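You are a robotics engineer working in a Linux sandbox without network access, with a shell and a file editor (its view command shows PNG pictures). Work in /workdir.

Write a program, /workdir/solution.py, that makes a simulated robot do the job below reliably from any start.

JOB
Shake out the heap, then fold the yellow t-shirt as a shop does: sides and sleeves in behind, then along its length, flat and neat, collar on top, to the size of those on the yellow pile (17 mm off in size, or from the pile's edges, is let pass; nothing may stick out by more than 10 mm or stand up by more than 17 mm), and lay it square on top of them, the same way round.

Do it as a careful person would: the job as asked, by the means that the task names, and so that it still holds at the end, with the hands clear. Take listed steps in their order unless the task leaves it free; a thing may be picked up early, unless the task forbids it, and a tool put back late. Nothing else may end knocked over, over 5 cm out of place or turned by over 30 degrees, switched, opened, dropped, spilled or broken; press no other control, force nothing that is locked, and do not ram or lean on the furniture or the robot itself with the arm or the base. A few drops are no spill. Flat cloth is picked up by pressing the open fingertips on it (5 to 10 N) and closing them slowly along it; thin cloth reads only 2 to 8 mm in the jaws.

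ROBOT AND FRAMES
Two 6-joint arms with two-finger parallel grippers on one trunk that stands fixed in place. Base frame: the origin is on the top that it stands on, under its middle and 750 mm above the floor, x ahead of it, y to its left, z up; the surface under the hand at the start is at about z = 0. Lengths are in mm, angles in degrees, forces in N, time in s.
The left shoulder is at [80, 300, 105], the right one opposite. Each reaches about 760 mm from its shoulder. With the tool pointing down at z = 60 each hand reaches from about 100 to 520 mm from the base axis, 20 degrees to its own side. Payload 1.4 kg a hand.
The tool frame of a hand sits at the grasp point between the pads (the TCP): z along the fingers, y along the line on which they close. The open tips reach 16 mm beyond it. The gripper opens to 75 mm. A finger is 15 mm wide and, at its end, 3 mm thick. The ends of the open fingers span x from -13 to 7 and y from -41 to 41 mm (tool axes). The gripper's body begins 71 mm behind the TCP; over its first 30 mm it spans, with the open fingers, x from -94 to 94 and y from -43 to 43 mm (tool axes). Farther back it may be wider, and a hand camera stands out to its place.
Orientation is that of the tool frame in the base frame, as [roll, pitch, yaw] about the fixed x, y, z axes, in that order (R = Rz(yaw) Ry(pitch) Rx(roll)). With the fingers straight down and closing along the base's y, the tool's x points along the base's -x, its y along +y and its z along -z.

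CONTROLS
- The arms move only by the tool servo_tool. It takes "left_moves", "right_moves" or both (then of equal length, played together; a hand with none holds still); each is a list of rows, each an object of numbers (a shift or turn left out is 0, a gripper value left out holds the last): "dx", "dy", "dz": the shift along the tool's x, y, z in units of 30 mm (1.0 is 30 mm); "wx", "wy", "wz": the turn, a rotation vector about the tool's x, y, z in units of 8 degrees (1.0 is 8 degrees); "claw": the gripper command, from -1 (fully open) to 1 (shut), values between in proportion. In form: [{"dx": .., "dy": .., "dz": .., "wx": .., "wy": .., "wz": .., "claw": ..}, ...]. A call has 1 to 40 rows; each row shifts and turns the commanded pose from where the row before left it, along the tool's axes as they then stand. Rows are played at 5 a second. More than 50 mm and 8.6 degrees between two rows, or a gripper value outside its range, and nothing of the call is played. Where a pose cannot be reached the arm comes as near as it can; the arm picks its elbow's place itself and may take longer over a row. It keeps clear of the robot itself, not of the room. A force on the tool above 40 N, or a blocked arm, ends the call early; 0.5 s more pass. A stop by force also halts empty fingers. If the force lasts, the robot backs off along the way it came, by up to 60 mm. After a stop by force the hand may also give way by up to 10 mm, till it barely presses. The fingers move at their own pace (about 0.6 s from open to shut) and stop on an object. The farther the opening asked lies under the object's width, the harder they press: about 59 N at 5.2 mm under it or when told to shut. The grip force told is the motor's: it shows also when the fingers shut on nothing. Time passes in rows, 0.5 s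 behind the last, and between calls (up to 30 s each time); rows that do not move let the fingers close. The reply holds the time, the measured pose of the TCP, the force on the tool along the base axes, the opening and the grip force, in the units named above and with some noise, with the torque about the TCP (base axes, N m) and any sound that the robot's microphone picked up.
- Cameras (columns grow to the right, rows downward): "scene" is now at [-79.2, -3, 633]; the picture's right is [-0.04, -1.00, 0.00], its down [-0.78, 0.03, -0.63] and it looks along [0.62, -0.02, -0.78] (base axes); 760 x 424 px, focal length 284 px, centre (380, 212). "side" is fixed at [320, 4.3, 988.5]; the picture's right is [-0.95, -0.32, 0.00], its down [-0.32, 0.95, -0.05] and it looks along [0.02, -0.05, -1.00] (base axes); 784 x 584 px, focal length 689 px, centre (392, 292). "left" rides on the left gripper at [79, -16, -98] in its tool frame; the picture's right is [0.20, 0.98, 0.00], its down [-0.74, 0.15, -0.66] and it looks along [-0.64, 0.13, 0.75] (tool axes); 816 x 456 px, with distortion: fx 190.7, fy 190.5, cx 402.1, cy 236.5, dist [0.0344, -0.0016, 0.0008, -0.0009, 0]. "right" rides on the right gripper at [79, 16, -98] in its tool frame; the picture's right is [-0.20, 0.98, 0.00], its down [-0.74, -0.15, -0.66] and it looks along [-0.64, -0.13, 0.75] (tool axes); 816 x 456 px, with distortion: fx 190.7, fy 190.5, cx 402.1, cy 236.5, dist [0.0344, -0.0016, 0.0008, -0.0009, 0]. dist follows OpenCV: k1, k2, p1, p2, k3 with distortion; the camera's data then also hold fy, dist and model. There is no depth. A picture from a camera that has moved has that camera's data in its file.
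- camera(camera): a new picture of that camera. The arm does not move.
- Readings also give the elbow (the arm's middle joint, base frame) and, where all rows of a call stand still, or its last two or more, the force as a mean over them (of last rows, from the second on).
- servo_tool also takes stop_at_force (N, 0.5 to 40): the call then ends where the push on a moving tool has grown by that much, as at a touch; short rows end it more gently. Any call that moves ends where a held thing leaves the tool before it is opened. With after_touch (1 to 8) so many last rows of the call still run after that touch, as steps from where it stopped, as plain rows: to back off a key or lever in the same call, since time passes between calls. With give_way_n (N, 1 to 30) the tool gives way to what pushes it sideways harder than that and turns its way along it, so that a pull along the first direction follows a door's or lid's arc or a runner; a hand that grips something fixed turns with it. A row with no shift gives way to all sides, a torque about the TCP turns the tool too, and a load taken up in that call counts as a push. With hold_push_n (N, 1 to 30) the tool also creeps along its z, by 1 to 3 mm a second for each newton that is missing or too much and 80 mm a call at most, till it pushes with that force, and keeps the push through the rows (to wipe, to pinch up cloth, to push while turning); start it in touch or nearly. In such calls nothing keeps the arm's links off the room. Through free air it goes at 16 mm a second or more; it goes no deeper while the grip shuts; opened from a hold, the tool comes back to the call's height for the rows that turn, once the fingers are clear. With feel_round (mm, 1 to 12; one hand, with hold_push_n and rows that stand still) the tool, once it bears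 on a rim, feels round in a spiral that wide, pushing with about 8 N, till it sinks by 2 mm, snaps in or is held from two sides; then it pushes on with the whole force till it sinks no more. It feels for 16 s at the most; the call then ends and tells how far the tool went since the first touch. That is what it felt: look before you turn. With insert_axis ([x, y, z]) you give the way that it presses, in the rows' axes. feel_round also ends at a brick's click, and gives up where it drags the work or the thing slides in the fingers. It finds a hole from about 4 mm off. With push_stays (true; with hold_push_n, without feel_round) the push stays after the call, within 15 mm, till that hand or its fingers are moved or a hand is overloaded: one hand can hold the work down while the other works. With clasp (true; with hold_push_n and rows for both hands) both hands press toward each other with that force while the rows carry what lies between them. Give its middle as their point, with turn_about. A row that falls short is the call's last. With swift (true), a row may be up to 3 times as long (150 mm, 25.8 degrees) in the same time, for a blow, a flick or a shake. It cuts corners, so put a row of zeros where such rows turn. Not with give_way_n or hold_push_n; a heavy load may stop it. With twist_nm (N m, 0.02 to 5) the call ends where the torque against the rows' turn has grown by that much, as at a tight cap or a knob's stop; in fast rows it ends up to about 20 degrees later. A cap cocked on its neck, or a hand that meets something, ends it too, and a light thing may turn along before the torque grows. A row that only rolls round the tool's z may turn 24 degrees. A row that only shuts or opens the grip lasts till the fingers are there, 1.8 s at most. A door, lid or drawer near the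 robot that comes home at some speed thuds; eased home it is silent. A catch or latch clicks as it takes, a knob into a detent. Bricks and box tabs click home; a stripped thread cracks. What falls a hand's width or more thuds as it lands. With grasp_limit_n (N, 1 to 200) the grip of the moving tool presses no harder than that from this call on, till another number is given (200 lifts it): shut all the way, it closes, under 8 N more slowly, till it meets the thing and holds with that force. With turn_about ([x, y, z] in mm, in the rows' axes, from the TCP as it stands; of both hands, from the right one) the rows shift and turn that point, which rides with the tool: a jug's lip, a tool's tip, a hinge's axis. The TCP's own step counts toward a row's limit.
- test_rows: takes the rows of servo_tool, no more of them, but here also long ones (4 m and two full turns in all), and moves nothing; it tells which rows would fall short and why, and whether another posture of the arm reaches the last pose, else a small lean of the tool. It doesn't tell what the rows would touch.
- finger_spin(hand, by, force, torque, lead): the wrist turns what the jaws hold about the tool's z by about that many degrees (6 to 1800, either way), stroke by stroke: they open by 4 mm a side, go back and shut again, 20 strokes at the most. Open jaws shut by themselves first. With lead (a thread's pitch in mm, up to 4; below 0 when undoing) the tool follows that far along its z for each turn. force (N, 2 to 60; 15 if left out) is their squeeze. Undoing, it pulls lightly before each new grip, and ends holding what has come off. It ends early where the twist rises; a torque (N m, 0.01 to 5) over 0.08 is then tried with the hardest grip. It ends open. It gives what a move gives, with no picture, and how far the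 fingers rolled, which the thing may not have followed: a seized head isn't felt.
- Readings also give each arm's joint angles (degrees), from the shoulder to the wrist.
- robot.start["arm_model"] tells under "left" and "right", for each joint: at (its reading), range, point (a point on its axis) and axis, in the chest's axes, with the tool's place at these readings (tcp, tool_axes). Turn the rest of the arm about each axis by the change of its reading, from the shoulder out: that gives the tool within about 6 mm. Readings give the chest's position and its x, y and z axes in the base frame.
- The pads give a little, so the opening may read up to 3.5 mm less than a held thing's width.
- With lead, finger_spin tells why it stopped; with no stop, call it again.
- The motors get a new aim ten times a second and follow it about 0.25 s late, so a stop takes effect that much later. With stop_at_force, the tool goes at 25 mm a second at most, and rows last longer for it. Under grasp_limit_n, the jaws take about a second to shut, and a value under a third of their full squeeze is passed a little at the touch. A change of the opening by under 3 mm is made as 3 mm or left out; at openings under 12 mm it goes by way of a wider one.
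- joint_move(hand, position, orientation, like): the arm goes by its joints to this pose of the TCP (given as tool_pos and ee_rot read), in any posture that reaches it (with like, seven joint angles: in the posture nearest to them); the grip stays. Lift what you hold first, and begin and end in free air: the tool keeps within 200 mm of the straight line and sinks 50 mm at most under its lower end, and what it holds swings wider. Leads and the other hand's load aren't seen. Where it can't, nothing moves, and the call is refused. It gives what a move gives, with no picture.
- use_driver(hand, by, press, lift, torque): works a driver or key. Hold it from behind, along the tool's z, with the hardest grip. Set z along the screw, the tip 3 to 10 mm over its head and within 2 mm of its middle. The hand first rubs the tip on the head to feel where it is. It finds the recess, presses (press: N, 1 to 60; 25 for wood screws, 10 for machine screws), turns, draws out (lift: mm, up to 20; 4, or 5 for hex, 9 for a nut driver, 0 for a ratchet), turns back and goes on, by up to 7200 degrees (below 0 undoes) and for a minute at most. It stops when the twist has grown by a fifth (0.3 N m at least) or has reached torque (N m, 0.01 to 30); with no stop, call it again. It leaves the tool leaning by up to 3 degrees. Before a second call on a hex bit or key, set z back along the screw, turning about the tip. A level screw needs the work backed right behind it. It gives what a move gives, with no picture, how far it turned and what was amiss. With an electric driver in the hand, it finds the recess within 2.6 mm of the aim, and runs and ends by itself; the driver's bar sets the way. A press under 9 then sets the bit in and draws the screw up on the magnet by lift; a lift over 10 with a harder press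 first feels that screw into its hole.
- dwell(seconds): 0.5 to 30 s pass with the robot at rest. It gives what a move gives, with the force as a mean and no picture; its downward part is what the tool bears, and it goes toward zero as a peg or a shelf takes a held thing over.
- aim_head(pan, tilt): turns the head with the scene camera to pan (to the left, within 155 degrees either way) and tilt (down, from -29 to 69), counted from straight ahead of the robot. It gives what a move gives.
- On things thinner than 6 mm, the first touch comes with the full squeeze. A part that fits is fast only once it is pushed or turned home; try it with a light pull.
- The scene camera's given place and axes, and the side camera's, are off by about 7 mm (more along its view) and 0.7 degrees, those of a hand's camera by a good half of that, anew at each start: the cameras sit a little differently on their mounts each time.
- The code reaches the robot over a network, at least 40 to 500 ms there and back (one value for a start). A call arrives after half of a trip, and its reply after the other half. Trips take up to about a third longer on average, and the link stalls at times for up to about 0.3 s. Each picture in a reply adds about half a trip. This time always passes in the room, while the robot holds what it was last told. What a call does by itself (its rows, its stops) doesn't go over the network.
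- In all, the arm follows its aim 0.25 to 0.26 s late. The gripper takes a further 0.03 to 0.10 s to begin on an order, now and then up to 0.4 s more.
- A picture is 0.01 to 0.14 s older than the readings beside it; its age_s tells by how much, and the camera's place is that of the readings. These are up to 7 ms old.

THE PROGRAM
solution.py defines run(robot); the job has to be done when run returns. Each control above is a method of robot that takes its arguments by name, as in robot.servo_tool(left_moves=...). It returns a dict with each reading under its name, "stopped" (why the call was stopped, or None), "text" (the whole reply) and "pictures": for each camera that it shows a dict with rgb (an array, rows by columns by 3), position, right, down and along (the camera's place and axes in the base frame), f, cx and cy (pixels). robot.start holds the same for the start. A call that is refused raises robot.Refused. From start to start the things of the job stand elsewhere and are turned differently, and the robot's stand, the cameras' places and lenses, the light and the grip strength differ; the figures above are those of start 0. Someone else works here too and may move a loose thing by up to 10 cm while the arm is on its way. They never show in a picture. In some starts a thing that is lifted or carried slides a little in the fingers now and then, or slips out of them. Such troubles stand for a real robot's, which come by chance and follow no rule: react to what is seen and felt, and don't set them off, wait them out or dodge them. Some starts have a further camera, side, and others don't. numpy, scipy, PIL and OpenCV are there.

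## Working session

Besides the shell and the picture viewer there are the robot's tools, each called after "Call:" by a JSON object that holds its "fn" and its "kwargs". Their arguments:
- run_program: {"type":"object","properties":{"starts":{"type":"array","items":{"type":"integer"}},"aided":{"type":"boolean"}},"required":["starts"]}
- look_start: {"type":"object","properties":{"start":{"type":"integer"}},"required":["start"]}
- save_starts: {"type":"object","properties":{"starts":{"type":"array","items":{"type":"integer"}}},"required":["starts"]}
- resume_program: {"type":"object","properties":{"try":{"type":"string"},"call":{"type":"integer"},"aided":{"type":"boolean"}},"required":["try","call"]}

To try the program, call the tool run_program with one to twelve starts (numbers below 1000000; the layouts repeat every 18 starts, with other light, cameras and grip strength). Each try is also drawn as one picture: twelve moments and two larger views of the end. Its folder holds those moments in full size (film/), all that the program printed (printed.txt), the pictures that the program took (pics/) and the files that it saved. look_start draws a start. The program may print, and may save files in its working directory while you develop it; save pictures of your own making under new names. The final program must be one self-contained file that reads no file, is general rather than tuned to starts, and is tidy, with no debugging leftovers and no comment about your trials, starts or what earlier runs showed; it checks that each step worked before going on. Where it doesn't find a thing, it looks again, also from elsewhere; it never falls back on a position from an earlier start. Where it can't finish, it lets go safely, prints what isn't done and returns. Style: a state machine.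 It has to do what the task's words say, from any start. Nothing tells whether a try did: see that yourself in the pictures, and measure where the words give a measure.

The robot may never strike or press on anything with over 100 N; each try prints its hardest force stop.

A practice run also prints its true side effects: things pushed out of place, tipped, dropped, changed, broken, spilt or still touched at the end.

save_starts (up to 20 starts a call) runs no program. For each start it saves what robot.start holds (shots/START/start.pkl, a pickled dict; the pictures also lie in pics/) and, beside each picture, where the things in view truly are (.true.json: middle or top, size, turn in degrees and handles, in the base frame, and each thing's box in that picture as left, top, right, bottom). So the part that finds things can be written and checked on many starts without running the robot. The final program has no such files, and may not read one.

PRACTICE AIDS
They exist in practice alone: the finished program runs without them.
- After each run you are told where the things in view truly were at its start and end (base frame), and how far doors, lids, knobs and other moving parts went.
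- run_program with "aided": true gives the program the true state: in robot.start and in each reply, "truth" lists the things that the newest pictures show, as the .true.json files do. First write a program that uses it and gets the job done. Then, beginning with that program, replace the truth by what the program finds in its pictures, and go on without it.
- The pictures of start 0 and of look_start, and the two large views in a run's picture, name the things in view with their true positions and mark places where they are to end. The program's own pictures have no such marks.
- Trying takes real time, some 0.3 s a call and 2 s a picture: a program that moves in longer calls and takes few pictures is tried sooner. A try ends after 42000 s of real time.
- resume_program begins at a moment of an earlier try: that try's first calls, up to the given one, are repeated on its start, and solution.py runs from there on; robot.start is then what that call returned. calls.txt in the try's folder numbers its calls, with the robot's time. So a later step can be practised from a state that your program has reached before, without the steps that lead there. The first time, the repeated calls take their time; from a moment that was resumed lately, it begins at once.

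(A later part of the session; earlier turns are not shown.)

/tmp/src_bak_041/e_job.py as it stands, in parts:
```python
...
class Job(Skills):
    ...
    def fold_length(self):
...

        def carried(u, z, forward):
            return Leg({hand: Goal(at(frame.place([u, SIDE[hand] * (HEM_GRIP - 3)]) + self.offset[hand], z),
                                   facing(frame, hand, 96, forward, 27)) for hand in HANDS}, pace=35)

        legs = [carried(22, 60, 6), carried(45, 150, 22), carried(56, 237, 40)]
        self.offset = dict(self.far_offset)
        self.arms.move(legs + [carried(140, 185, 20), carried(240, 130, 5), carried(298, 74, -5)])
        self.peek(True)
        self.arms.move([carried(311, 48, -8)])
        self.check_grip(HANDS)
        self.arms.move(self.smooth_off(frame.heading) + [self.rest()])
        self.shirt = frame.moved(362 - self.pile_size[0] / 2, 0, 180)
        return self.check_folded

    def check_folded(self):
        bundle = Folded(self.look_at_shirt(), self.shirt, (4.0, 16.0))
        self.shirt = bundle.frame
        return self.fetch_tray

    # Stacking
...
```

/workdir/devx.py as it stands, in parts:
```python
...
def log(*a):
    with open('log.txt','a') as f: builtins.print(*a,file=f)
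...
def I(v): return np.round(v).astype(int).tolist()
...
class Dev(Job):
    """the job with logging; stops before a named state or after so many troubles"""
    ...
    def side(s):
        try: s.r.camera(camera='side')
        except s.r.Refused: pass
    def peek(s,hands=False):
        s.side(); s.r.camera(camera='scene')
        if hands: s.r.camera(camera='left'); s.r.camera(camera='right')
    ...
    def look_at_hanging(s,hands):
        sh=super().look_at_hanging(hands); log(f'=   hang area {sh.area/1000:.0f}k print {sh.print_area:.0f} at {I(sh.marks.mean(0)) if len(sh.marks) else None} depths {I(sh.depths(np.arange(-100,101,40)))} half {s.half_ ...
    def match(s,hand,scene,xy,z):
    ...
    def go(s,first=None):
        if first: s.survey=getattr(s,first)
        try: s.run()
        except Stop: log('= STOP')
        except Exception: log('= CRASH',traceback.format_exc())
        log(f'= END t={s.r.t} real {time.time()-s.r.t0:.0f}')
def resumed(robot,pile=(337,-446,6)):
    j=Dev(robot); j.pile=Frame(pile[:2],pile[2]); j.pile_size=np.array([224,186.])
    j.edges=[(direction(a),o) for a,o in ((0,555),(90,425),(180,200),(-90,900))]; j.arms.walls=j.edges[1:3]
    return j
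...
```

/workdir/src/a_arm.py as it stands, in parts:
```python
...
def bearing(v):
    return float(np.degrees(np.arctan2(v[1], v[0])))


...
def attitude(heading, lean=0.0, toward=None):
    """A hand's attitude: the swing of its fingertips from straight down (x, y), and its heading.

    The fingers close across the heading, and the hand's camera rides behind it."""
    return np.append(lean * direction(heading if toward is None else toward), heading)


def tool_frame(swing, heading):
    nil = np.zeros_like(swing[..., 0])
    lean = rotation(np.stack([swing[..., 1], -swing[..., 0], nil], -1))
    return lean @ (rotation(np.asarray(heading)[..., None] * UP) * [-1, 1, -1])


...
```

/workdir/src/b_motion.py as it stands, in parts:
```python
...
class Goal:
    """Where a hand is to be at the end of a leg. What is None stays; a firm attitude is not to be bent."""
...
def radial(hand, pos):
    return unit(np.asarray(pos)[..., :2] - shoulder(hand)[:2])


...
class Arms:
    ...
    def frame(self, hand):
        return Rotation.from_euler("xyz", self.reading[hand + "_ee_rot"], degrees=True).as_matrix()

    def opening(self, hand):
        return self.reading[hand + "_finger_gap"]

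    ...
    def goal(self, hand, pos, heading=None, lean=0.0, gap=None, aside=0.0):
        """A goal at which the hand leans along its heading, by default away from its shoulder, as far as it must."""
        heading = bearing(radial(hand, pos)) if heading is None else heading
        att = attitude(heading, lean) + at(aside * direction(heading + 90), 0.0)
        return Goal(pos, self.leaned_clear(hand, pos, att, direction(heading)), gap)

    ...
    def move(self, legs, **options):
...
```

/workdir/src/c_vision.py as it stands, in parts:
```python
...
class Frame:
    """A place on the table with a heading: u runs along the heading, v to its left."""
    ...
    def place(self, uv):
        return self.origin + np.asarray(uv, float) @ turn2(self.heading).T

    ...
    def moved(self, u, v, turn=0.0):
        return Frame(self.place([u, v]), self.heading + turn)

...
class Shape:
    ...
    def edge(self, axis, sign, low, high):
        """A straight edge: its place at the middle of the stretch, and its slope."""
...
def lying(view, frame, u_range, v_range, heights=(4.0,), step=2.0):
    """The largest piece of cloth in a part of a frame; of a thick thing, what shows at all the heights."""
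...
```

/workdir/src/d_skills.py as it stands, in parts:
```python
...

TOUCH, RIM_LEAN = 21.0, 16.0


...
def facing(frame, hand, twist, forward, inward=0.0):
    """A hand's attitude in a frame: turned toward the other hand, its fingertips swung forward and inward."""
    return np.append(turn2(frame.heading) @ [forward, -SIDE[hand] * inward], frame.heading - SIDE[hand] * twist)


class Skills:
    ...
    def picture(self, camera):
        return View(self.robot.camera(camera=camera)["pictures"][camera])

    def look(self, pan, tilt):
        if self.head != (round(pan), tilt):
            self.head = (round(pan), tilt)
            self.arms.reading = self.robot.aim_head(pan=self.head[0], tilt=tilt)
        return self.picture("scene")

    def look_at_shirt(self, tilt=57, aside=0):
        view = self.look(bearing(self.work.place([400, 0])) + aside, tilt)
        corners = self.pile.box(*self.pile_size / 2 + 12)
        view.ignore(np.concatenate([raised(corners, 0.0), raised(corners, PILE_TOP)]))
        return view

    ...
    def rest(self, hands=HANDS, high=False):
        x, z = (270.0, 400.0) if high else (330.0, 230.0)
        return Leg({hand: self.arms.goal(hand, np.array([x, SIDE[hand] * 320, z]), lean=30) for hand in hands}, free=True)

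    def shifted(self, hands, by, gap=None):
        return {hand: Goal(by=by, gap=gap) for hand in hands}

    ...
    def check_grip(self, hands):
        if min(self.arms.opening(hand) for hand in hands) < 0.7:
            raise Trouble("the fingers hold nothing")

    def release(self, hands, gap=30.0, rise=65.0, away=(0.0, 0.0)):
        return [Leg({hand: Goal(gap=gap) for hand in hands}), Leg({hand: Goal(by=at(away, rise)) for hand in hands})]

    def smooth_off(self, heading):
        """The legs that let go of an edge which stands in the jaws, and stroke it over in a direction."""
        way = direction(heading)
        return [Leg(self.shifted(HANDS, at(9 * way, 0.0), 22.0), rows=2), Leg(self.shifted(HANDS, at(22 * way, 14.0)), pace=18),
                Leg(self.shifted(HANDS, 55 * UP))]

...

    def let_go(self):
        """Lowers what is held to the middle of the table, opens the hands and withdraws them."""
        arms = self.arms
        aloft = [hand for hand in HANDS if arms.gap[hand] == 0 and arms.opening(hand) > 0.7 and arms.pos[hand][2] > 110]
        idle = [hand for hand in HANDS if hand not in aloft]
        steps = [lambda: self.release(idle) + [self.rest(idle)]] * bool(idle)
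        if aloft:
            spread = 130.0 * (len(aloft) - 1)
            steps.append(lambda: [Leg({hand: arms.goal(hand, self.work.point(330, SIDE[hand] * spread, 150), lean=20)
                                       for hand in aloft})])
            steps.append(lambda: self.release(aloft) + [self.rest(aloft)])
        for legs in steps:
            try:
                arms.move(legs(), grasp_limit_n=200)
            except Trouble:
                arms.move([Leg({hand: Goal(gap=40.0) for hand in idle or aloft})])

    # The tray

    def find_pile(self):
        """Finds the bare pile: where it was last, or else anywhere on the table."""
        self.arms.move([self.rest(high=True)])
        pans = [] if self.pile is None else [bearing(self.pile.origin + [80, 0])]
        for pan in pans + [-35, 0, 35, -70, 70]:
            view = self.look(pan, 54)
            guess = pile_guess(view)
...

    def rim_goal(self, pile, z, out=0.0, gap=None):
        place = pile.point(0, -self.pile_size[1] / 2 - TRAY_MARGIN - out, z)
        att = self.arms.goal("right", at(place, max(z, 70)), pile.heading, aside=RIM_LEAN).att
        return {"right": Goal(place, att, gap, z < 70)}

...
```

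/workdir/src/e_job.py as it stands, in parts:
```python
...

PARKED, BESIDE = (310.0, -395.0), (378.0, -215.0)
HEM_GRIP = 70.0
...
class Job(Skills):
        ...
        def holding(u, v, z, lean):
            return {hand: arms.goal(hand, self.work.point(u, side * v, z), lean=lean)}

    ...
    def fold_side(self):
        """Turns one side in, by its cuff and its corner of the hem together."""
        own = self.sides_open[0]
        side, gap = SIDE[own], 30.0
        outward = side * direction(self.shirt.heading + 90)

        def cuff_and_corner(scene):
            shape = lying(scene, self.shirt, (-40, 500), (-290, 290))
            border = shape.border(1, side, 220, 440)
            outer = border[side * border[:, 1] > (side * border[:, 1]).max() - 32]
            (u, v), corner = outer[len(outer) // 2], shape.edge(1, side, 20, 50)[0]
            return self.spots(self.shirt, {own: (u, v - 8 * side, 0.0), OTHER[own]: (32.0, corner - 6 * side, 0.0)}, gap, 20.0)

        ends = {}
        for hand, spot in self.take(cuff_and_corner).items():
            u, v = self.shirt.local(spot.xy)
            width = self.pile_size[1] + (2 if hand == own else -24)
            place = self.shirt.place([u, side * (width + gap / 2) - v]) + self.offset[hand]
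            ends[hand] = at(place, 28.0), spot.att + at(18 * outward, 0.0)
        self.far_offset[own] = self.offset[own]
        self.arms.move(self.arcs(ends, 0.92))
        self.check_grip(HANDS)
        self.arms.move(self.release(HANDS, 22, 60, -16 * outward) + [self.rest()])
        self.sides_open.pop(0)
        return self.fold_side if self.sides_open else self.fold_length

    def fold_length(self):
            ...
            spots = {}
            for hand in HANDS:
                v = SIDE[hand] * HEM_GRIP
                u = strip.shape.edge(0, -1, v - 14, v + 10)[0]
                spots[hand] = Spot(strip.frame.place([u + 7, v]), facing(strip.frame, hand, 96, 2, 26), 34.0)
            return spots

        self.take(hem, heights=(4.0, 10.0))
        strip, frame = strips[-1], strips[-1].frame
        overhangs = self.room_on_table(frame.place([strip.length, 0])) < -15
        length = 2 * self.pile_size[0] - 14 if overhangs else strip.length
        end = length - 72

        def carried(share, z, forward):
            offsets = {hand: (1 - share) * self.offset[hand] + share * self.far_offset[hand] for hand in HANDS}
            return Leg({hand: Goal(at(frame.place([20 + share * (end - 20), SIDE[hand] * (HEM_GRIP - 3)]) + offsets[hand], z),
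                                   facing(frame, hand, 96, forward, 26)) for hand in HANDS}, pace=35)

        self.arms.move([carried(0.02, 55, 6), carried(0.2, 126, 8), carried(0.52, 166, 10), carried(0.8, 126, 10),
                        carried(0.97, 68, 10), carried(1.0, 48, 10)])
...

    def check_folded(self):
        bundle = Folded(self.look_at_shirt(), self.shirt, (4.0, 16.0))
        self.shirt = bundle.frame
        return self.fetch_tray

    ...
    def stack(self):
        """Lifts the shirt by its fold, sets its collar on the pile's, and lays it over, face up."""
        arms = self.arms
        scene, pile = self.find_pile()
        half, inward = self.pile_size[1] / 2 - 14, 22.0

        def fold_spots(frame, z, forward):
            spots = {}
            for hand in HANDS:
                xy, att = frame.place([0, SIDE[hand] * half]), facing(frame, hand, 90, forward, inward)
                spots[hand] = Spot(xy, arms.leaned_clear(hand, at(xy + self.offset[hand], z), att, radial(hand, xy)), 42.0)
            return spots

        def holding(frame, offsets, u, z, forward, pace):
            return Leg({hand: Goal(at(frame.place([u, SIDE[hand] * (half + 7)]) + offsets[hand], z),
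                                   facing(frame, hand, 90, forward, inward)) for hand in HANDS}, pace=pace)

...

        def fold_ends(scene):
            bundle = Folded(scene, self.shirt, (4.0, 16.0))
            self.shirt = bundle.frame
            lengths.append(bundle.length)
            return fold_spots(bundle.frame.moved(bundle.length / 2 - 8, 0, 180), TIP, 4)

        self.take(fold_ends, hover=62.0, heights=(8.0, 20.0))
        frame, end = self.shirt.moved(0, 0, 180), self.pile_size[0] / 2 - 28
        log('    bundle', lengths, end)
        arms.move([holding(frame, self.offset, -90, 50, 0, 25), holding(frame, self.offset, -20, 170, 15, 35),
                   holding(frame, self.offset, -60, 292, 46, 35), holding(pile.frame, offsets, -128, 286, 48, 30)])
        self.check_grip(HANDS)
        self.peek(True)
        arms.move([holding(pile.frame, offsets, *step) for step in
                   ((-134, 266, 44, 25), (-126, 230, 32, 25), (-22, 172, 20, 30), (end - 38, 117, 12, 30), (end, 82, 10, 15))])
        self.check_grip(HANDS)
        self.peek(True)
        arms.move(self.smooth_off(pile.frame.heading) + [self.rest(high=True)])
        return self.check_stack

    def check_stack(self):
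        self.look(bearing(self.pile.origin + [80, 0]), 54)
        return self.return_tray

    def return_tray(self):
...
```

```bash
cd /workdir && python - <<'E'
p='src/e_job.py'; s=open(p).read()
a=s.index("        overhangs = self.room_on_table"); b=s.index("    def check_folded")
s=s[:a]+'''
        def carried(u, z, forward):
            return Leg({hand: Goal(at(frame.place([u, SIDE[hand] * HEM_GRIP]) + self.offset[hand], z),
                                   facing(frame, hand, 96, forward, 27)) for hand in HANDS}, pace=35)

        legs = [carried(22, 60, 6), carried(45, 150, 22), carried(56, 237, 40)]
        self.offset = dict(self.far_offset)
        self.arms.move(legs + [carried(140, 185, 20), carried(230, 125, 5), carried(268, 76, -5)])
        self.check_grip(HANDS)
        scene = self.look_at_shirt()
        fold = lying(scene, frame, (40, 470), (-150, 150), (13.0,)).edge(0, -1, -60, 60)[0]
        neck = lying(scene, frame, (40, 470), (-150, 150)).edge(0, 1, -22, 22)[0]
        end = np.clip(268 + 2 * (neck - fold - self.pile_size[0] + 28), 300, 385)
        log('    fold neck end', I([fold, neck, end]), 'strip', I([strip.length, strip.half]))
        self.arms.move([carried(end - 14, 70, -3), carried(end, 48, 0)] + self.smooth_off(frame.heading) + [self.rest()])
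        self.shirt = frame.moved(neck - 90, 0, 180)
        return self.check_folded

'''+s[b:]
s=s.replace("        strip, frame = strips[-1], strips[-1].frame\n\n\n","        strip, frame = strips[-1], strips[-1].frame\n\n")
s=s.replace("(2 if hand == own else -24)","(-12 if hand == own else -26)")
s=s.replace("self.pile_size[0] / 2 - 28\n        log('    bundle'","self.pile_size[0] / 2 - 42\n        log('    bundle'")
s=s.replace("holding(frame, self.offset, -60, 292, 46, 35), holding(pile.frame, offsets, -128, 286, 48, 30)])\n        self.check_grip(HANDS)\n        self.peek(True)\n","holding(frame, self.offset, -50, 272, 42, 35), holding(pile.frame, offsets, -128, 270, 46, 30)])\n        self.check_grip(HANDS)\n        self.side()\n")
s=s.replace("((-134, 266, 44, 25), (-126, 230, 32, 25), (-22, 172, 20, 30), (end - 38, 117, 12, 30), (end, 82, 10, 15))","((-134, 246, 40, 25), (-126, 210, 30, 25), (-30, 160, 20, 30), (end - 36, 113, 12, 30), (end, 82, 10, 15))")
s=s.replace("        self.check_grip(HANDS)\n        self.peek(True)\n        arms.move(self.smooth_off(pile.frame.heading)","        self.check_grip(HANDS)\n        self.peek()\n        arms.move(self.smooth_off(pile.frame.heading)")
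s=s.replace("        scene, pile = self.find_pile()\n        half, inward","        scene, pile = self.find_pile()\n        self.inspect()\n        half, inward")
s=s.replace("        self.look(bearing(self.pile.origin + [80, 0]), 54)\n        return self.return_tray","        self.look(bearing(self.pile.origin + [80, 0]), 54)\n        self.inspect()\n        return self.return_tray")
s=s.replace("BESIDE = (310.0, -395.0), (378.0, -215.0)","BESIDE = (310.0, -395.0), (372.0, -215.0)")
open(p,'w').write(s)

p='src/d_skills.py'; s=open(p).read()
a=s.index("    def let_go"); b=s.index("    # The tray")
s=s[:a]+'''    def let_go(self):
        """Lowers what is held to the middle of the table, opens the hands and withdraws them."""
        arms = self.arms
        aloft = [hand for hand in HANDS if arms.gap[hand] == 0 and arms.opening(hand) > 0.7 and arms.pos[hand][2] > 110]
        idle = [hand for hand in HANDS if hand not in aloft]

        def lowered():
            shift = self.work.place([340, 0]) - np.mean([arms.pos[hand][:2] for hand in aloft], 0)
            return [Leg({hand: arms.goal(hand, at(arms.pos[hand][:2] + shift, 140), lean=20) for hand in aloft})]

        steps = [lambda: self.release(idle)] * bool(idle) + [lambda hand=hand: [self.rest([hand])] for hand in idle]
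        steps += [lowered, lambda: self.release(aloft, 45)[:1], lambda: [self.rest(aloft)]] * bool(aloft)
        for legs in steps:
            try:
                arms.move(legs(), grasp_limit_n=200)
            except (Trouble, self.robot.Refused):
                continue

'''+s[b:]
s=s.replace('''    def rim_goal(''','''    def camera_goal(self, hand, eye, att):
        """The goal that puts a hand's camera at a place."""
        return Goal(eye - tool_frame(att[:2], att[2]) @ (CAMERA * [1, SIDE[hand], 1]), att, OPEN_GAP)

    def inspect(self):
        """Looks at the pile from straight above with the right hand, and along its top with the left."""
        above = self.camera_goal("right", at(self.pile.origin, 300), facing(self.pile, "right", 90, 30, -14))
        self.arms.move([Leg({"right": above})])
        from_above = self.picture("right")
        way = radial("left", self.pile.origin)
        level = self.camera_goal("left", at(self.pile.origin - 260 * way, 86), attitude(bearing(way), 70))
        self.arms.move([self.rest(["right"], high=True), Leg({"left": Goal(level.pos + 90 * UP, level.att, OPEN_GAP)}), Leg({"left": level})])
        from_level = self.picture("left")
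        self.arms.move([Leg(self.shifted(["left"], 90 * UP)), self.rest(["left"], high=True)])
        return from_above, from_level

    def rim_goal(''')
s=s.replace("TOUCH, RIM_LEAN = 21.0, 16.0","TOUCH, RIM_LEAN = 21.0, 16.0\nCAMERA = np.array([79.0, -16.0, -98.0])")
open(p,'w').write(s)
E
cat > solution.py <<'E'
exec(open('/workdir/devx.py').read())
@guarded
def run(robot):
    j=resumed(robot); j.max_troubles=1; j.stop_at='return_tray'
    j.offset={'left':np.array([-18.,-3]),'right':np.array([-10.,2])}; j.far_offset={'left':np.array([-6.,6]),'right':np.array([-12.,2])}
    j.shirt=Frame((135,0),2.5); j.go('fold_length')
E
python dryx.py '041*/pics/092_scene.png,041*/pics/101_scene.png,041*/pics/107_scene.png,042*/pics/126_scene.png,042*/pics/126_scene.png,042*/pics/126_scene.png,042*/pics/133_scene.png' 0 -v | grep -v "camera\|aim_head"
```

```text
= fold_length t=0 #0
 #4 [0s t=3.7]    | l16 [119,61,48] e[0,0,0] a[2,-21,-94] F[0,0,0] g34.0/0 | r16 [128,-74,48] e[0,0,0] a[2,31,98] F[0,0,0] g34.0/0
   >> 
   STRAIN 0.97
      left 4 5 [119, 61, 11, 3, -26, -93] slack 30 body 1
      right 4 5 [128, -74, 11, 1, 26, 98] slack 28 body 10
 #5 [0s t=5.0]    | l4 [119,61,11] e[0,0,0] a[3,-26,-93] F[0,0,0] g34.0/0 | r4 [128,-74,11] e[0,0,0] a[1,26,98] F[0,0,0] g34.0/0
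   >> 
   STRAIN 1.18
      left 0 3 [119, 61, 11, 3, -26, -93] slack 30 body 1
      right 1 3 [128, -74, 1, 1, 26, 98] slack 27 body 4
 #6 [0s t=6.3]    | l4 [119,61,0] e[0,0,0] a[2,-21,-93] F[0,0,0] g4/0 | r4 [128,-74,1] e[0,0,0] a[1,26,98] F[0,0,0] g4/0
   >> 
   STRAIN 0.68
      left 0 41 [119, 61, 0, 2, -21, -93] slack 33 body 2
      right 0 41 [128, -74, 1, 1, 26, 98] slack 27 body 4
 #7 [0s t=11.4]    | l23 [389,81,76] e[0,0,0] a[-8,-24,-94] F[0,0,0] g4/0 | r23 [389,-63,76] e[0,0,0] a[-2,30,98] F[0,0,0] g4/0
   >> 
    fold neck end [135, 356, 319] strip [437, 89]
 #9 [0s t=16.3]    | l22 [330,320,230] e[0,0,0] a[30,2,4] F[0,0,0] g22.0/0 | r22 [330,-320,230] e[0,0,0] a[30,-2,-4] F[0,0,0] g22.0/0
   >> 
= check_folded t=16.3 #9
= fetch_tray t=16.3 #11
 #12 [1s t=17.6]    | l4 [270,320,400] e[0,0,0] a[57,5,5] F[0,0,0] g22.0/0 | r4 [270,-320,400] e[0,0,0] a[57,-5,-5] F[0,0,0] g22.0/0
   >> 
= stack t=17.6 #14
 #15 [1s t=18.3]    | l1 [270,320,400] e[0,0,0] a[57,5,5] F[0,0,0] g22.0/0 | r1 [270,-320,400] e[0,0,0] a[57,-5,-5] F[0,0,0] g22.0/0
   >> 
 #18 [1s t=21.4]    | r13 [455,-180,208] e[0,0,0] a[30,-13,92] F[0,0,0] g75.0/0
   >> 
 #20 [1s t=27.1]    | l26 [329,-109,127] e[0,0,0] a[37,-60,-58] F[0,0,0] g75.0/0 | r26 [270,-320,400] e[0,0,0] a[57,-5,-5] F[0,0,0] g75.0/0
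   >> 
 #22 [1s t=30.2]    | l13 [270,320,400] e[0,0,0] a[57,5,5] F[0,0,0] g75.0/0
   >> 
 #23 [1s t=33.5]    | l14 [477,-149,101] e[0,0,0] a[18,-40,-88] F[0,0,0] g42.0/0 | r14 [476,-311,101] e[0,0,0] a[2,22,92] F[0,0,0] g42.0/0
   >> 
 #24 [1s t=36.8]    | l14 [330,320,230] e[0,0,0] a[30,2,4] F[0,0,0] g42.0/0 | r14 [330,-320,230] e[0,0,0] a[30,-2,-4] F[0,0,0] g42.0/0
   >> 
 #27 [1s t=39.9]    | l13 [269,92,62] e[0,0,0] a[3,-22,-91] F[0,0,0] g42.0/0 | r13 [259,-70,62] e[0,0,0] a[5,22,89] F[0,0,0] g42.0/0
   >> 
 #28 [1s t=41.8]    | l7 [269,92,8] e[0,0,0] a[3,-22,-91] F[0,0,0] g42.0/0 | r7 [259,-70,7] e[0,0,0] a[5,22,89] F[0,0,0] g42.0/0
   >> 
 #29 [1s t=43.1]    | l4 [269,92,-5] e[0,0,0] a[3,-22,-91] F[0,0,0] g4/0 | r4 [259,-70,-6] e[0,0,0] a[5,22,89] F[0,0,0] g4/0
   >> 
    bundle [np.float64(213.88953488372093)] 70.0
 #30 [1s t=47.6]    | l20 [253,-150,270] e[0,0,0] a[49,-25,-88] F[0,0,0] g4/0 | r20 [252,-326,270] e[0,0,0] a[50,23,92] F[0,0,0] g4/0
   >> 
 #32 [1s t=51.5]    | l17 [450,-143,82] e[0,0,0] a[19,-31,-88] F[0,0,0] g4/0 | r17 [450,-319,82] e[0,0,0] a[9,22,92] F[0,0,0] g4/0
   >> 
 #35 [1s t=55.8]    | l19 [270,320,400] e[0,0,0] a[57,5,5] F[0,0,0] g22.0/0 | r19 [270,-320,400] e[0,0,0] a[57,-5,-5] F[0,0,0] g22.0/0
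   >> 
= check_stack t=55.8 #35
 #39 [1s t=58.9]    | r13 [455,-180,208] e[0,0,0] a[30,-13,92] F[0,0,0] g75.0/0
   >> 
 #41 [1s t=64.6]    | l26 [329,-109,127] e[0,0,0] a[37,-60,-58] F[0,0,0] g75.0/0 | r26 [270,-320,400] e[0,0,0] a[57,-5,-5] F[0,0,0] g75.0/0
   >> 
 #43 [1s t=67.7]    | l13 [270,320,400] e[0,0,0] a[57,5,5] F[0,0,0] g75.0/0
   >> 
= return_tray t=67.7 #43
= STOP
= END t=67.7 real 1
```

```bash
cd /workdir && mkdir -p /tmp/src_bak_043 && cp src/*.py /tmp/src_bak_043/ && cat > solution.py <<'E'
exec(open('/workdir/devx.py').read())
@guarded
def run(robot):
    j=Dev(robot); j.limit=300; j.max_troubles=3; j.go()
E
```

```text
(no output)
```

Call:
{"fn": "run_program", "kwargs": {"starts": [90,91,92,93,94,95,96,97,98,99,100,101], "aided": true}}

```text
start 90: the program ran to its end; ended at 304 s after 181 calls; force stops 0; side effects: rs tray was pushed out of place; rs tee is still touched; picture: runs/043_start90/film.png
truly, at the start (base frame, mm): yellow t-shirt middle [381.0, 74.0, 33.0], its own corners (two of the hem, then the upper outer ends) [[393.0, 96.0, 1.0], [394.0, 44.0, 2.0], [430.0, -3.0, 1.0], [323.0, 112.0, 1.0]], the middle of its top edge [388.0, 49.0, 69.0], 18% lying open; folded yellow t-shirt middle [365.0, -352.0, 35.0], turned 111.0 degrees; folded yellow t-shirt middle [362.0, -348.0, 14.0], turned 109.0 degrees; stock tray middle [364.0, -349.0, 11.0], turned 110.0 degrees
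truly, at the end (base frame, mm): yellow t-shirt middle [396.0, 17.0, 308.0], its own corners (two of the hem, then the upper outer ends) [[370.0, -166.0, 147.0], [390.0, 90.0, 46.0], [457.0, 112.0, 285.0], [404.0, -124.0, 471.0]], the middle of its top edge [404.0, 95.0, 474.0], 13% lying open
stretch: a move ended short of its goal

start 91: the program ran to its end; ended at 261 s after 156 calls; force stops 0; side effects: rs tee is still touched; picture: runs/043_start91/film.png
truly, at the start (base frame, mm): yellow t-shirt middle [381.0, -38.0, 33.0], its own corners (two of the hem, then the upper outer ends) [[398.0, -19.0, 1.0], [385.0, -70.0, 2.0], [409.0, -125.0, 1.0], [335.0, 14.0, 1.0]], the middle of its top edge [381.0, -64.0, 69.0], 18% lying open; folded yellow t-shirt middle [323.0, -430.0, 35.0], turned 84.0 degrees; folded yellow t-shirt middle [323.0, -419.0, 14.0], turned 82.0 degrees; stock tray middle [323.0, -427.0, 11.0], turned 83.0 degrees
truly, at the end (base frame, mm): yellow t-shirt middle [319.0, 9.0, 21.0], its own corners (two of the hem, then the upper outer ends) [[260.0, -180.0, 2.0], [410.0, -54.0, 16.0], [336.0, 188.0, 43.0], [405.0, -117.0, 1.0]], the middle of its top edge [390.0, 117.0, 5.0], 32% lying open
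trade: the fingers hold nothing
hang: no clear way for the arm

start 92: the program ran to its end; ended at 315 s after 180 calls; force stops 0; side effects: none; picture: runs/043_start92/film.png
truly, at the start (base frame, mm): yellow t-shirt middle [352.0, 95.0, 33.0], its own corners (two of the hem, then the upper outer ends) [[365.0, 117.0, 1.0], [364.0, 65.0, 2.0], [399.0, 17.0, 1.0], [296.0, 136.0, 1.0]], the middle of its top edge [359.0, 70.0, 69.0], 18% lying open; folded yellow t-shirt middle [308.0, -399.0, 35.0], turned 72.0 degrees; folded yellow t-shirt middle [310.0, -394.0, 14.0], turned 70.0 degrees; stock tray middle [309.0, -396.0, 11.0], turned 71.0 degrees
truly, at the end (base frame, mm): yellow t-shirt middle [323.0, 76.0, 27.0], its own corners (two of the hem, then the upper outer ends) [[383.0, 25.0, 8.0], [335.0, 168.0, 39.0], [297.0, 136.0, 1.0], [333.0, 84.0, 15.0]], the middle of its top edge [416.0, 80.0, 9.0], 20% lying open; folded yellow t-shirt middle [308.0, -399.0, 35.0], turned 72.0 degrees; folded yellow t-shirt middle [310.0, -394.0, 14.0], turned 70.0 degrees; stock tray middle [309.0, -396.0, 11.0], turned 71.0 degrees
stretch: the shirt does not come open
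hang: no clear way for the arm

start 93: the program ran to its end; ended at 233 s after 143 calls; force stops 0; side effects: rs tray was pushed out of place; rs tee is still touched; picture: runs/043_start93/film.png
truly, at the start (base frame, mm): yellow t-shirt middle [360.0, 333.0, 33.0], its own corners (two of the hem, then the upper outer ends) [[378.0, 351.0, 1.0], [363.0, 301.0, 2.0], [384.0, 245.0, 1.0], [317.0, 387.0, 1.0]], the middle of its top edge [359.0, 307.0, 69.0], 18% lying open; folded yellow t-shirt middle [322.0, 1.0, 35.0], turned 86.0 degrees; folded yellow t-shirt middle [322.0, 10.0, 14.0], turned 84.0 degrees; stock tray middle [323.0, 4.0, 11.0], turned 85.0 degrees
truly, at the end (base frame, mm): yellow t-shirt middle [332.0, 162.0, 60.0], its own corners (two of the hem, then the upper outer ends) [[322.0, 59.0, 12.0], [361.0, 132.0, 49.0], [333.0, 27.0, 7.0], [419.0, 188.0, 49.0]], the middle of its top edge [328.0, 132.0, 5.0], 18% lying open; folded yellow t-shirt middle [306.0, -402.0, 35.0], turned 91.0 degrees; folded yellow t-shirt middle [305.0, -398.0, 14.0], turned 90.0 degrees; stock tray middle [307.0, -394.0, 11.0], turned 91.0 degrees
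trade: a move ended short of its goal
trade: a move ended short of its goal

start 94: the program ran to its end; ended at 316 s after 160 calls; force stops 0; side effects: rs tray was pushed out of place; rs tee is still touched; picture: runs/043_start94/film.png
truly, at the start (base frame, mm): yellow t-shirt middle [324.0, 96.0, 33.0], its own corners (two of the hem, then the upper outer ends) [[340.0, 116.0, 1.0], [331.0, 64.0, 2.0], [358.0, 11.0, 1.0], [275.0, 145.0, 1.0]], the middle of its top edge [326.0, 70.0, 69.0], 18% lying open; folded yellow t-shirt middle [344.0, -266.0, 35.0], turned 119.0 degrees; folded yellow t-shirt middle [341.0, -258.0, 14.0], turned 117.0 degrees; stock tray middle [343.0, -263.0, 11.0], turned 118.0 degrees
truly, at the end (base frame, mm): yellow t-shirt middle [324.0, 186.0, 24.0], its own corners (two of the hem, then the upper outer ends) [[308.0, 77.0, 1.0], [353.0, 295.0, 6.0], [330.0, 65.0, 9.0], [362.0, 125.0, 1.0]], the middle of its top edge [356.0, 127.0, 33.0], 22% lying open
trade: no clear way for the arm
trade: the fingers hold nothing

start 95: the program ran to its end; ended at 331 s after 178 calls; force stops 0; side effects: rs tray was pushed out of place; rs tee is still touched; picture: runs/043_start95/film.png
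truly, at the start (base frame, mm): yellow t-shirt middle [311.0, 181.0, 33.0], its own corners (two of the hem, then the upper outer ends) [[332.0, 194.0, 1.0], [306.0, 149.0, 2.0], [314.0, 90.0, 1.0], [281.0, 243.0, 1.0]], the middle of its top edge [304.0, 155.0, 69.0], 18% lying open; folded yellow t-shirt middle [294.0, -223.0, 35.0], turned 99.0 degrees; folded yellow t-shirt middle [290.0, -223.0, 14.0], turned 98.0 degrees; stock tray middle [293.0, -220.0, 11.0], turned 99.0 degrees
truly, at the end (base frame, mm): yellow t-shirt middle [343.0, 201.0, 21.0], its own corners (two of the hem, then the upper outer ends) [[341.0, 109.0, 19.0], [454.0, 204.0, 2.0], [377.0, 52.0, 4.0], [442.0, 238.0, 3.0]], the middle of its top edge [351.0, 164.0, 3.0], 26% lying open
trade: the fingers hold nothing
trade: the fingers hold nothing

start 96: the program ran to its end; ended at 307 s after 146 calls; force stops 0; side effects: none; picture: runs/043_start96/film.png
truly, at the start (base frame, mm): yellow t-shirt middle [304.0, 33.0, 33.0], its own corners (two of the hem, then the upper outer ends) [[326.0, 45.0, 1.0], [298.0, 1.0, 2.0], [304.0, -58.0, 1.0], [277.0, 96.0, 1.0]], the middle of its top edge [296.0, 8.0, 69.0], 18% lying open; folded yellow t-shirt middle [347.0, -409.0, 35.0], turned 109.0 degrees; folded yellow t-shirt middle [343.0, -406.0, 14.0], turned 107.0 degrees; stock tray middle [346.0, -406.0, 11.0], turned 108.0 degrees
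truly, at the end (base frame, mm): yellow t-shirt middle [331.0, 84.0, 16.0], its own corners (two of the hem, then the upper outer ends) [[426.0, 207.0, 2.0], [360.0, 208.0, 2.0], [369.0, 62.0, 6.0], [389.0, 90.0, 2.0]], the middle of its top edge [301.0, -81.0, 11.0], 31% lying open; folded yellow t-shirt middle [347.0, -409.0, 35.0], turned 109.0 degrees; folded yellow t-shirt middle [343.0, -406.0, 14.0], turned 107.0 degrees; stock tray middle [346.0, -406.0, 11.0], turned 108.0 degrees
stretch: a move ended short of its goal
grab_heap: a move ended short of its goal

start 97: the program ran to its end; ended at 214 s after 132 calls; force stops 0; side effects: rs tee is still touched; picture: runs/043_start97/film.png
truly, at the start (base frame, mm): yellow t-shirt middle [318.0, -63.0, 33.0], its own corners (two of the hem, then the upper outer ends) [[333.0, -43.0, 1.0], [326.0, -94.0, 2.0], [356.0, -146.0, 1.0], [266.0, -17.0, 1.0]], the middle of its top edge [322.0, -90.0, 69.0], 18% lying open; folded yellow t-shirt middle [293.0, -483.0, 35.0], turned 95.0 degrees; folded yellow t-shirt middle [289.0, -481.0, 14.0], turned 94.0 degrees; stock tray middle [293.0, -480.0, 11.0], turned 94.0 degrees
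truly, at the end (base frame, mm): yellow t-shirt middle [337.0, 174.0, 84.0], its own corners (two of the hem, then the upper outer ends) [[351.0, 240.0, 74.0], [360.0, 144.0, 2.0], [334.0, 83.0, 1.0], [393.0, 211.0, 118.0]], the middle of its top edge [299.0, 213.0, 130.0], 17% lying open; folded yellow t-shirt middle [293.0, -483.0, 35.0], turned 95.0 degrees; folded yellow t-shirt middle [289.0, -481.0, 14.0], turned 94.0 degrees; stock tray middle [293.0, -480.0, 11.0], turned 94.0 degrees
hang: no clear way for the arm
trade: the fingers hold nothing

start 98: the program ran to its end; ended at 318 s after 168 calls; force stops 0; side effects: rs tee is still touched; picture: runs/043_start98/film.png
truly, at the start (base frame, mm): yellow t-shirt middle [366.0, -66.0, 33.0], its own corners (two of the hem, then the upper outer ends) [[378.0, -44.0, 1.0], [378.0, -96.0, 2.0], [414.0, -143.0, 1.0], [309.0, -27.0, 1.0]], the middle of its top edge [373.0, -91.0, 69.0], 18% lying open; folded yellow t-shirt middle [338.0, -446.0, 35.0], turned 96.0 degrees; folded yellow t-shirt middle [334.0, -445.0, 14.0], turned 95.0 degrees; stock tray middle [337.0, -443.0, 11.0], turned 96.0 degrees
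truly, at the end (base frame, mm): yellow t-shirt middle [432.0, -29.0, 392.0], its own corners (two of the hem, then the upper outer ends) [[466.0, -152.0, 265.0], [460.0, 88.0, 163.0], [426.0, 178.0, 487.0], [449.0, -155.0, 453.0]], the middle of its top edge [415.0, -70.0, 419.0], 15% lying open
trade: the fingers hold nothing

start 99: the program ran to its end; ended at 100 s after 60 calls; force stops 0; side effects: rs tee is still touched; picture: runs/043_start99/film.png
truly, at the start (base frame, mm): yellow t-shirt middle [366.0, -91.0, 33.0], its own corners (two of the hem, then the upper outer ends) [[386.0, -76.0, 1.0], [365.0, -124.0, 2.0], [380.0, -182.0, 1.0], [329.0, -33.0, 1.0]], the middle of its top edge [362.0, -118.0, 69.0], 18% lying open; folded yellow t-shirt middle [294.0, -420.0, 35.0], turned 78.0 degrees; folded yellow t-shirt middle [295.0, -410.0, 14.0], turned 76.0 degrees; stock tray middle [294.0, -417.0, 11.0], turned 77.0 degrees
truly, at the end (base frame, mm): yellow t-shirt middle [285.0, -336.0, 290.0], its own corners (two of the hem, then the upper outer ends) [[224.0, -386.0, 191.0], [278.0, -285.0, 62.0], [289.0, -374.0, 116.0], [237.0, -330.0, 491.0]], the middle of its top edge [219.0, -391.0, 355.0], 14% lying open; folded yellow t-shirt middle [294.0, -420.0, 35.0], turned 78.0 degrees; folded yellow t-shirt middle [295.0, -410.0, 14.0], turned 76.0 degrees; stock tray middle [294.0, -417.0, 11.0], turned 77.0 degrees
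hang: a move ended short of its goal
park_tray: the yellow pile is not seen

start 100: the program ran to its end; ended at 317 s after 153 calls; force stops 0; side effects: rs tray was pushed out of place; rs tee is still touched; picture: runs/043_start100/film.png
truly, at the start (base frame, mm): yellow t-shirt middle [346.0, 422.0, 33.0], its own corners (two of the hem, then the upper outer ends) [[352.0, 446.0, 1.0], [364.0, 396.0, 2.0], [410.0, 357.0, 1.0], [282.0, 447.0, 1.0]], the middle of its top edge [358.0, 399.0, 69.0], 18% lying open; folded yellow t-shirt middle [351.0, -31.0, 35.0], turned 71.0 degrees; folded yellow t-shirt middle [353.0, -27.0, 14.0], turned 69.0 degrees; stock tray middle [352.0, -28.0, 11.0], turned 70.0 degrees
truly, at the end (base frame, mm): yellow t-shirt middle [315.0, 172.0, 51.0], its own corners (two of the hem, then the upper outer ends) [[350.0, 173.0, 63.0], [266.0, 121.0, 28.0], [325.0, 143.0, 27.0], [317.0, 72.0, 15.0]], the middle of its top edge [368.0, 121.0, 2.0], 16% lying open
trade: the cloth is no longer where it was seen
trade: the cloth is no longer where it was seen

start 101: the program ran to its end; ended at 319 s after 161 calls; force stops 0; side effects: rs tray was pushed out of place; rs tee is still touched; picture: runs/043_start101/film.png
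truly, at the start (base frame, mm): yellow t-shirt middle [364.0, 56.0, 33.0], its own corners (two of the hem, then the upper outer ends) [[382.0, 74.0, 1.0], [367.0, 24.0, 2.0], [389.0, -32.0, 1.0], [320.0, 110.0, 1.0]], the middle of its top edge [364.0, 30.0, 69.0], 18% lying open; folded yellow t-shirt middle [317.0, -203.0, 35.0], turned 65.0 degrees; folded yellow t-shirt middle [320.0, -203.0, 14.0], turned 64.0 degrees; stock tray middle [318.0, -201.0, 11.0], turned 65.0 degrees
truly, at the end (base frame, mm): yellow t-shirt middle [331.0, 136.0, 20.0], its own corners (two of the hem, then the upper outer ends) [[345.0, 126.0, 16.0], [281.0, 29.0, 3.0], [364.0, -14.0, 24.0], [305.0, 91.0, 41.0]], the middle of its top edge [370.0, 49.0, 18.0], 26% lying open; folded yellow t-shirt middle [316.0, -381.0, 14.0], turned 88.0 degrees; stock tray middle [317.0, -383.0, 11.0], turned 89.0 degrees; folded yellow t-shirt middle [317.0, -387.0, 35.0], turned 90.0 degrees
trade: the fingers hold nothing
trade: a move ended short of its goal
```

```bash
cd /workdir; for d in runs/043_start*; do echo "## $d"; grep "^=" $d/log.txt | sed -E 's/ t=[0-9.]+ #[0-9]+//; s/^= +//; s/hang area /[/; s/ at (None|\[[-0-9, ]+\])//; s/, /,/g; s/ half ([0-9]+)/ h\1]/; s/depths //; s/print /p/' | cut -c1-110 | tr '\n' ' ' | fold -w 4000; echo; done
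```

```text
## runs/043_start100
survey park_tray park_tray grab_heap hang [30k p0 [0,313,334,307,0,0] h0] hang [34k p0 [0,0,262,442,373,385] h0] stretch [40k p0 [147,162,141,117,141,120] h182] trade TROUBLE Trouble the cloth is no longer where it was seen | line ['take','pinch','sight','match','match'] park_tray grab_heap hang [39k p0 [0,351,417,309,294,0] h182] hang [46k p0 [0,323,419,443,479,500] h182] stretch [66k p0 [85,175,253,238,232,208] h240] trade TROUBLE Trouble the cloth is no longer where it was seen | line ['take','pinch','sight','match','match'] park_tray grab_heap hang [23k p0 [0,213,255,285,0,0] h240] hang STOP END t=316.6 real 3031 
## runs/043_start101
survey park_tray park_tray grab_heap hang [45k p0 [34,264,270,396,370,0] h0] hang [38k p0 [0,0,537,519,462,315] h0] stretch [64k p0 [206,212,194,164,140,137] h222] trade TROUBLE Trouble the fingers hold nothing | line ['take','pinch','check_grip'] park_tray grab_heap hang [26k p0 [124,265,280,292,0,0] h222] hang [48k p0 [0,0,424,421,448,442] h222] stretch [61k p4779 [141,159,171,189,201,210] h237] trade TROUBLE Trouble a move ended short of its goal | line ['take','move','play'] park_tray grab_heap hang [33k p0 [201,249,282,297,0,0] h237] hang STOP END t=318.7 real 2845 
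## runs/043_start90
survey park_tray park_tray grab_heap hang [32k p0 [254,266,368,0,0,0] h0] hang [39k p0 [0,0,320,368,383,371] h0] stretch [75k p6147 [263,245,236,215,203,167] h221] trade stretch [110k p0 [345,402,387,372,345,333] h182] trade stretch TROUBLE Trouble a move ended short of its goal | line ['move','play'] park_tray grab_heap hang [32k p0 [304,356,386,124,0,0] h182] hang [31k p0 [0,0,332,326,323,290] h182] stretch [35k p0 [54,153,165,141,120,117] h181] trade stretch [89k p4455 [90,360,357,348,360,360] h162] trade stretch [125k p0 [344,350,437,371,371,356] h200] trade stretch [99k p6705 [245,266,296,317,332,341] h262] trade stretch [126k p0 [411,405,426,453,477,459] h143] set_down_hem STOP END t=303.7 real 2960 
## runs/043_start91
survey park_tray grab_heap hang [36k p0 [0,291,372,369,0,0] h0] hang [39k p0 [0,234,244,448,406,294] h0] stretch [75k p5796 [255,249,237,219,207,192] h241] trade TROUBLE Trouble the fingers hold nothing | line ['take','pinch','check_grip'] park_tray grab_heap hang [21k p0 [94,198,174,282,0,0] h241] TROUBLE Trouble no clear way for the arm | line ['take','pinch','sight','move'] park_tray grab_heap hang [23k p0 [131,206,263,209,0,0] h241] hang [28k p0 [0,0,312,324,330,0] h241] stretch [41k p0 [170,170,158,137,125,101] h198] trade TROUBLE Trouble the fingers hold nothing | line ['take','pinch','check_grip'] STOP END t=260.8 real 2965 
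## runs/043_start92
survey park_tray grab_heap hang [36k p0 [0,246,368,354,0,0] h0] hang [22k p0 [0,0,0,180,243,267] h0] stretch [40k p36 [52,67,142,211,202,169] h198] trade stretch [79k p0 [84,168,336,333,378,381] h158] trade stretch [118k p0 [326,329,452,452,344,332] h193] trade stretch [104k p0 [258,273,291,309,321,333] h242] trade stretch [118k p6930 [372,369,393,423,483,450] h161] set_down_hem take_hem [79k p0 [341,359,377,395,407,434] h139] set_down_hem take_hem [76k p0 [327,357,366,366,363,363] h144] stretch [87k p0 [274,313,322,319,316,322] h163] lay_hem_far take_hem [82k p5022 [305,305,323,326,335,347] h149] stretch [88k p5328 [278,290,296,308,323,344] h162] TROUBLE Spoilt the shirt does not come open | line [] park_tray grab_heap hang [35k p0 [232,274,337,373,157,0] h162] TROUBLE Trouble no clear way for the arm | line ['take','pinch','sight','move'] park_tray STOP END t=314.7 real 3114 
## runs/043_start93
survey park_tray park_tray grab_heap hang [30k p0 [0,303,312,300,258,0] h0] hang [30k p0 [0,0,247,361,364,358] h0] stretch [50k p3519 [86,185,218,209,188,164] h182] trade TROUBLE Trouble a move ended short of its goal | line ['take','move','play'] park_tray grab_heap hang [31k p0 [188,209,275,272,113,0] h182] hang [40k p0 [0,0,265,406,442,430] h182] stretch [55k p0 [144,186,207,168,147,132] h221] trade TROUBLE Trouble a move ended short of its goal | line ['take','move','play'] park_tray grab_heap hang [26k p0 [64,166,247,271,256,0] h221] TROUBLE Trouble no clear way for the arm | line ['take','pinch','sight','move'] STOP END t=232.7 real 2476 
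## runs/043_start94
survey park_tray park_tray grab_heap hang [40k p0 [0,279,324,393,384,0] h0] hang [43k p0 [0,0,546,564,555,0] h0] stretch [75k p0 [188,266,248,209,194,176] h242] trade TROUBLE Trouble no clear way for the arm | line ['take','pinch','sight','move'] park_tray grab_heap hang [48k p0 [0,390,435,465,432,0] h242] hang [40k p0 [0,430,436,442,436,391] h242] stretch [84k p0 [216,234,246,255,258,264] h257] trade TROUBLE Trouble the fingers hold nothing | line ['take','pinch','check_grip'] park_tray grab_heap hang [23k p0 [76,187,208,277,0,0] h257] hang STOP END t=315.4 real 2819 
## runs/043_start95
survey park_tray park_tray grab_heap hang [30k p0 [0,198,372,384,0,0] h0] hang [37k p0 [0,0,320,410,455,461] h0] stretch [77k p4302 [260,260,251,242,224,209] h238] trade TROUBLE Trouble the fingers hold nothing | line ['take','pinch','check_grip'] park_tray grab_heap hang [29k p0 [213,204,246,276,312,0] h238] hang [44k p0 [0,0,292,478,508,499] h238] stretch [64k p0 [181,223,202,169,136,118] h240] trade TROUBLE Trouble the fingers hold nothing | line ['take','pinch','check_grip'] park_tray grab_heap hang [24k p0 [0,168,261,312,0,0] h240] hang STOP END t=330.7 real 3204 
## runs/043_start96
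survey park_tray grab_heap hang [36k p0 [0,320,359,371,0,0] h0] hang [29k p0 [0,0,439,421,433,0] h0] stretch [50k p3105 [73,100,214,214,193,169] h221] trade stretch [75k p0 [163,310,337,328,310,283] h162] trade stretch [111k p5526 [433,418,322,316,319,316] h179] trade stretch [90k p0 [249,267,285,303,315,324] h263] trade stretch [114k p5976 [352,394,400,421,439,454] h159] trade stretch TROUBLE Trouble a move ended short of its goal | line ['tauten','part','move','play'] park_tray grab_heap TROUBLE Trouble a move ended short of its goal | line ['move','play'] grab_heap STOP END t=307.0 real 3147 
## runs/043_start97
survey park_tray grab_heap hang [23k p0 [190,223,181,175,0,0] h0] TROUBLE Trouble no clear way for the arm | line ['take','pinch','sight','move'] park_tray grab_heap hang [13k p0 [74,137,116,116,0,0] h0] hang [35k p0 [0,0,424,415,412,304] h0] stretch [79k p5634 [274,274,262,235,217,202] h259] trade stretch [105k p0 [321,414,447,387,363,366] h162] trade TROUBLE Trouble the fingers hold nothing | line ['take','pinch','check_grip'] park_tray grab_heap hang [22k p0 [0,190,322,169,0,0] h162] TROUBLE Trouble no clear way for the arm | line ['take','pinch','sight','move'] STOP END t=213.9 real 2260 
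## runs/043_start98
survey park_tray grab_heap hang [34k p0 [0,341,377,383,0,0] h0] hang [50k p0 [0,260,452,478,494,466] h0] stretch [85k p6543 [290,284,275,257,239,224] h242] trade stretch [110k p0 [342,396,381,360,336,321] h189] trade TROUBLE Trouble the fingers hold nothing | line ['take','pinch','check_grip'] park_tray grab_heap hang [35k p0 [0,410,407,374,0,0] h189] hang [50k p0 [0,287,353,545,548,476] h189] stretch [71k p0 [139,223,250,241,217,190] h243] trade stretch [88k p3780 [419,413,401,386,368,368] h159] set_down_hem take_hem [69k p0 [344,359,353,356,371,386] h165] set_down_hem take_hem [58k p0 [267,273,285,297,306,261] h169] stretch STOP END t=317.8 real 3138 
## runs/043_start99
survey park_tray grab_heap hang [43k p0 [0,349,331,421,415,0] h0] hang TROUBLE Trouble a move ended short of its goal | line ['move','play'] park_tray TROUBLE Trouble the yellow pile is not seen | line ['find_pile'] park_tray TROUBLE Trouble the yellow pile is not seen | line ['find_pile'] STOP END t=99.1 real 1045 
```

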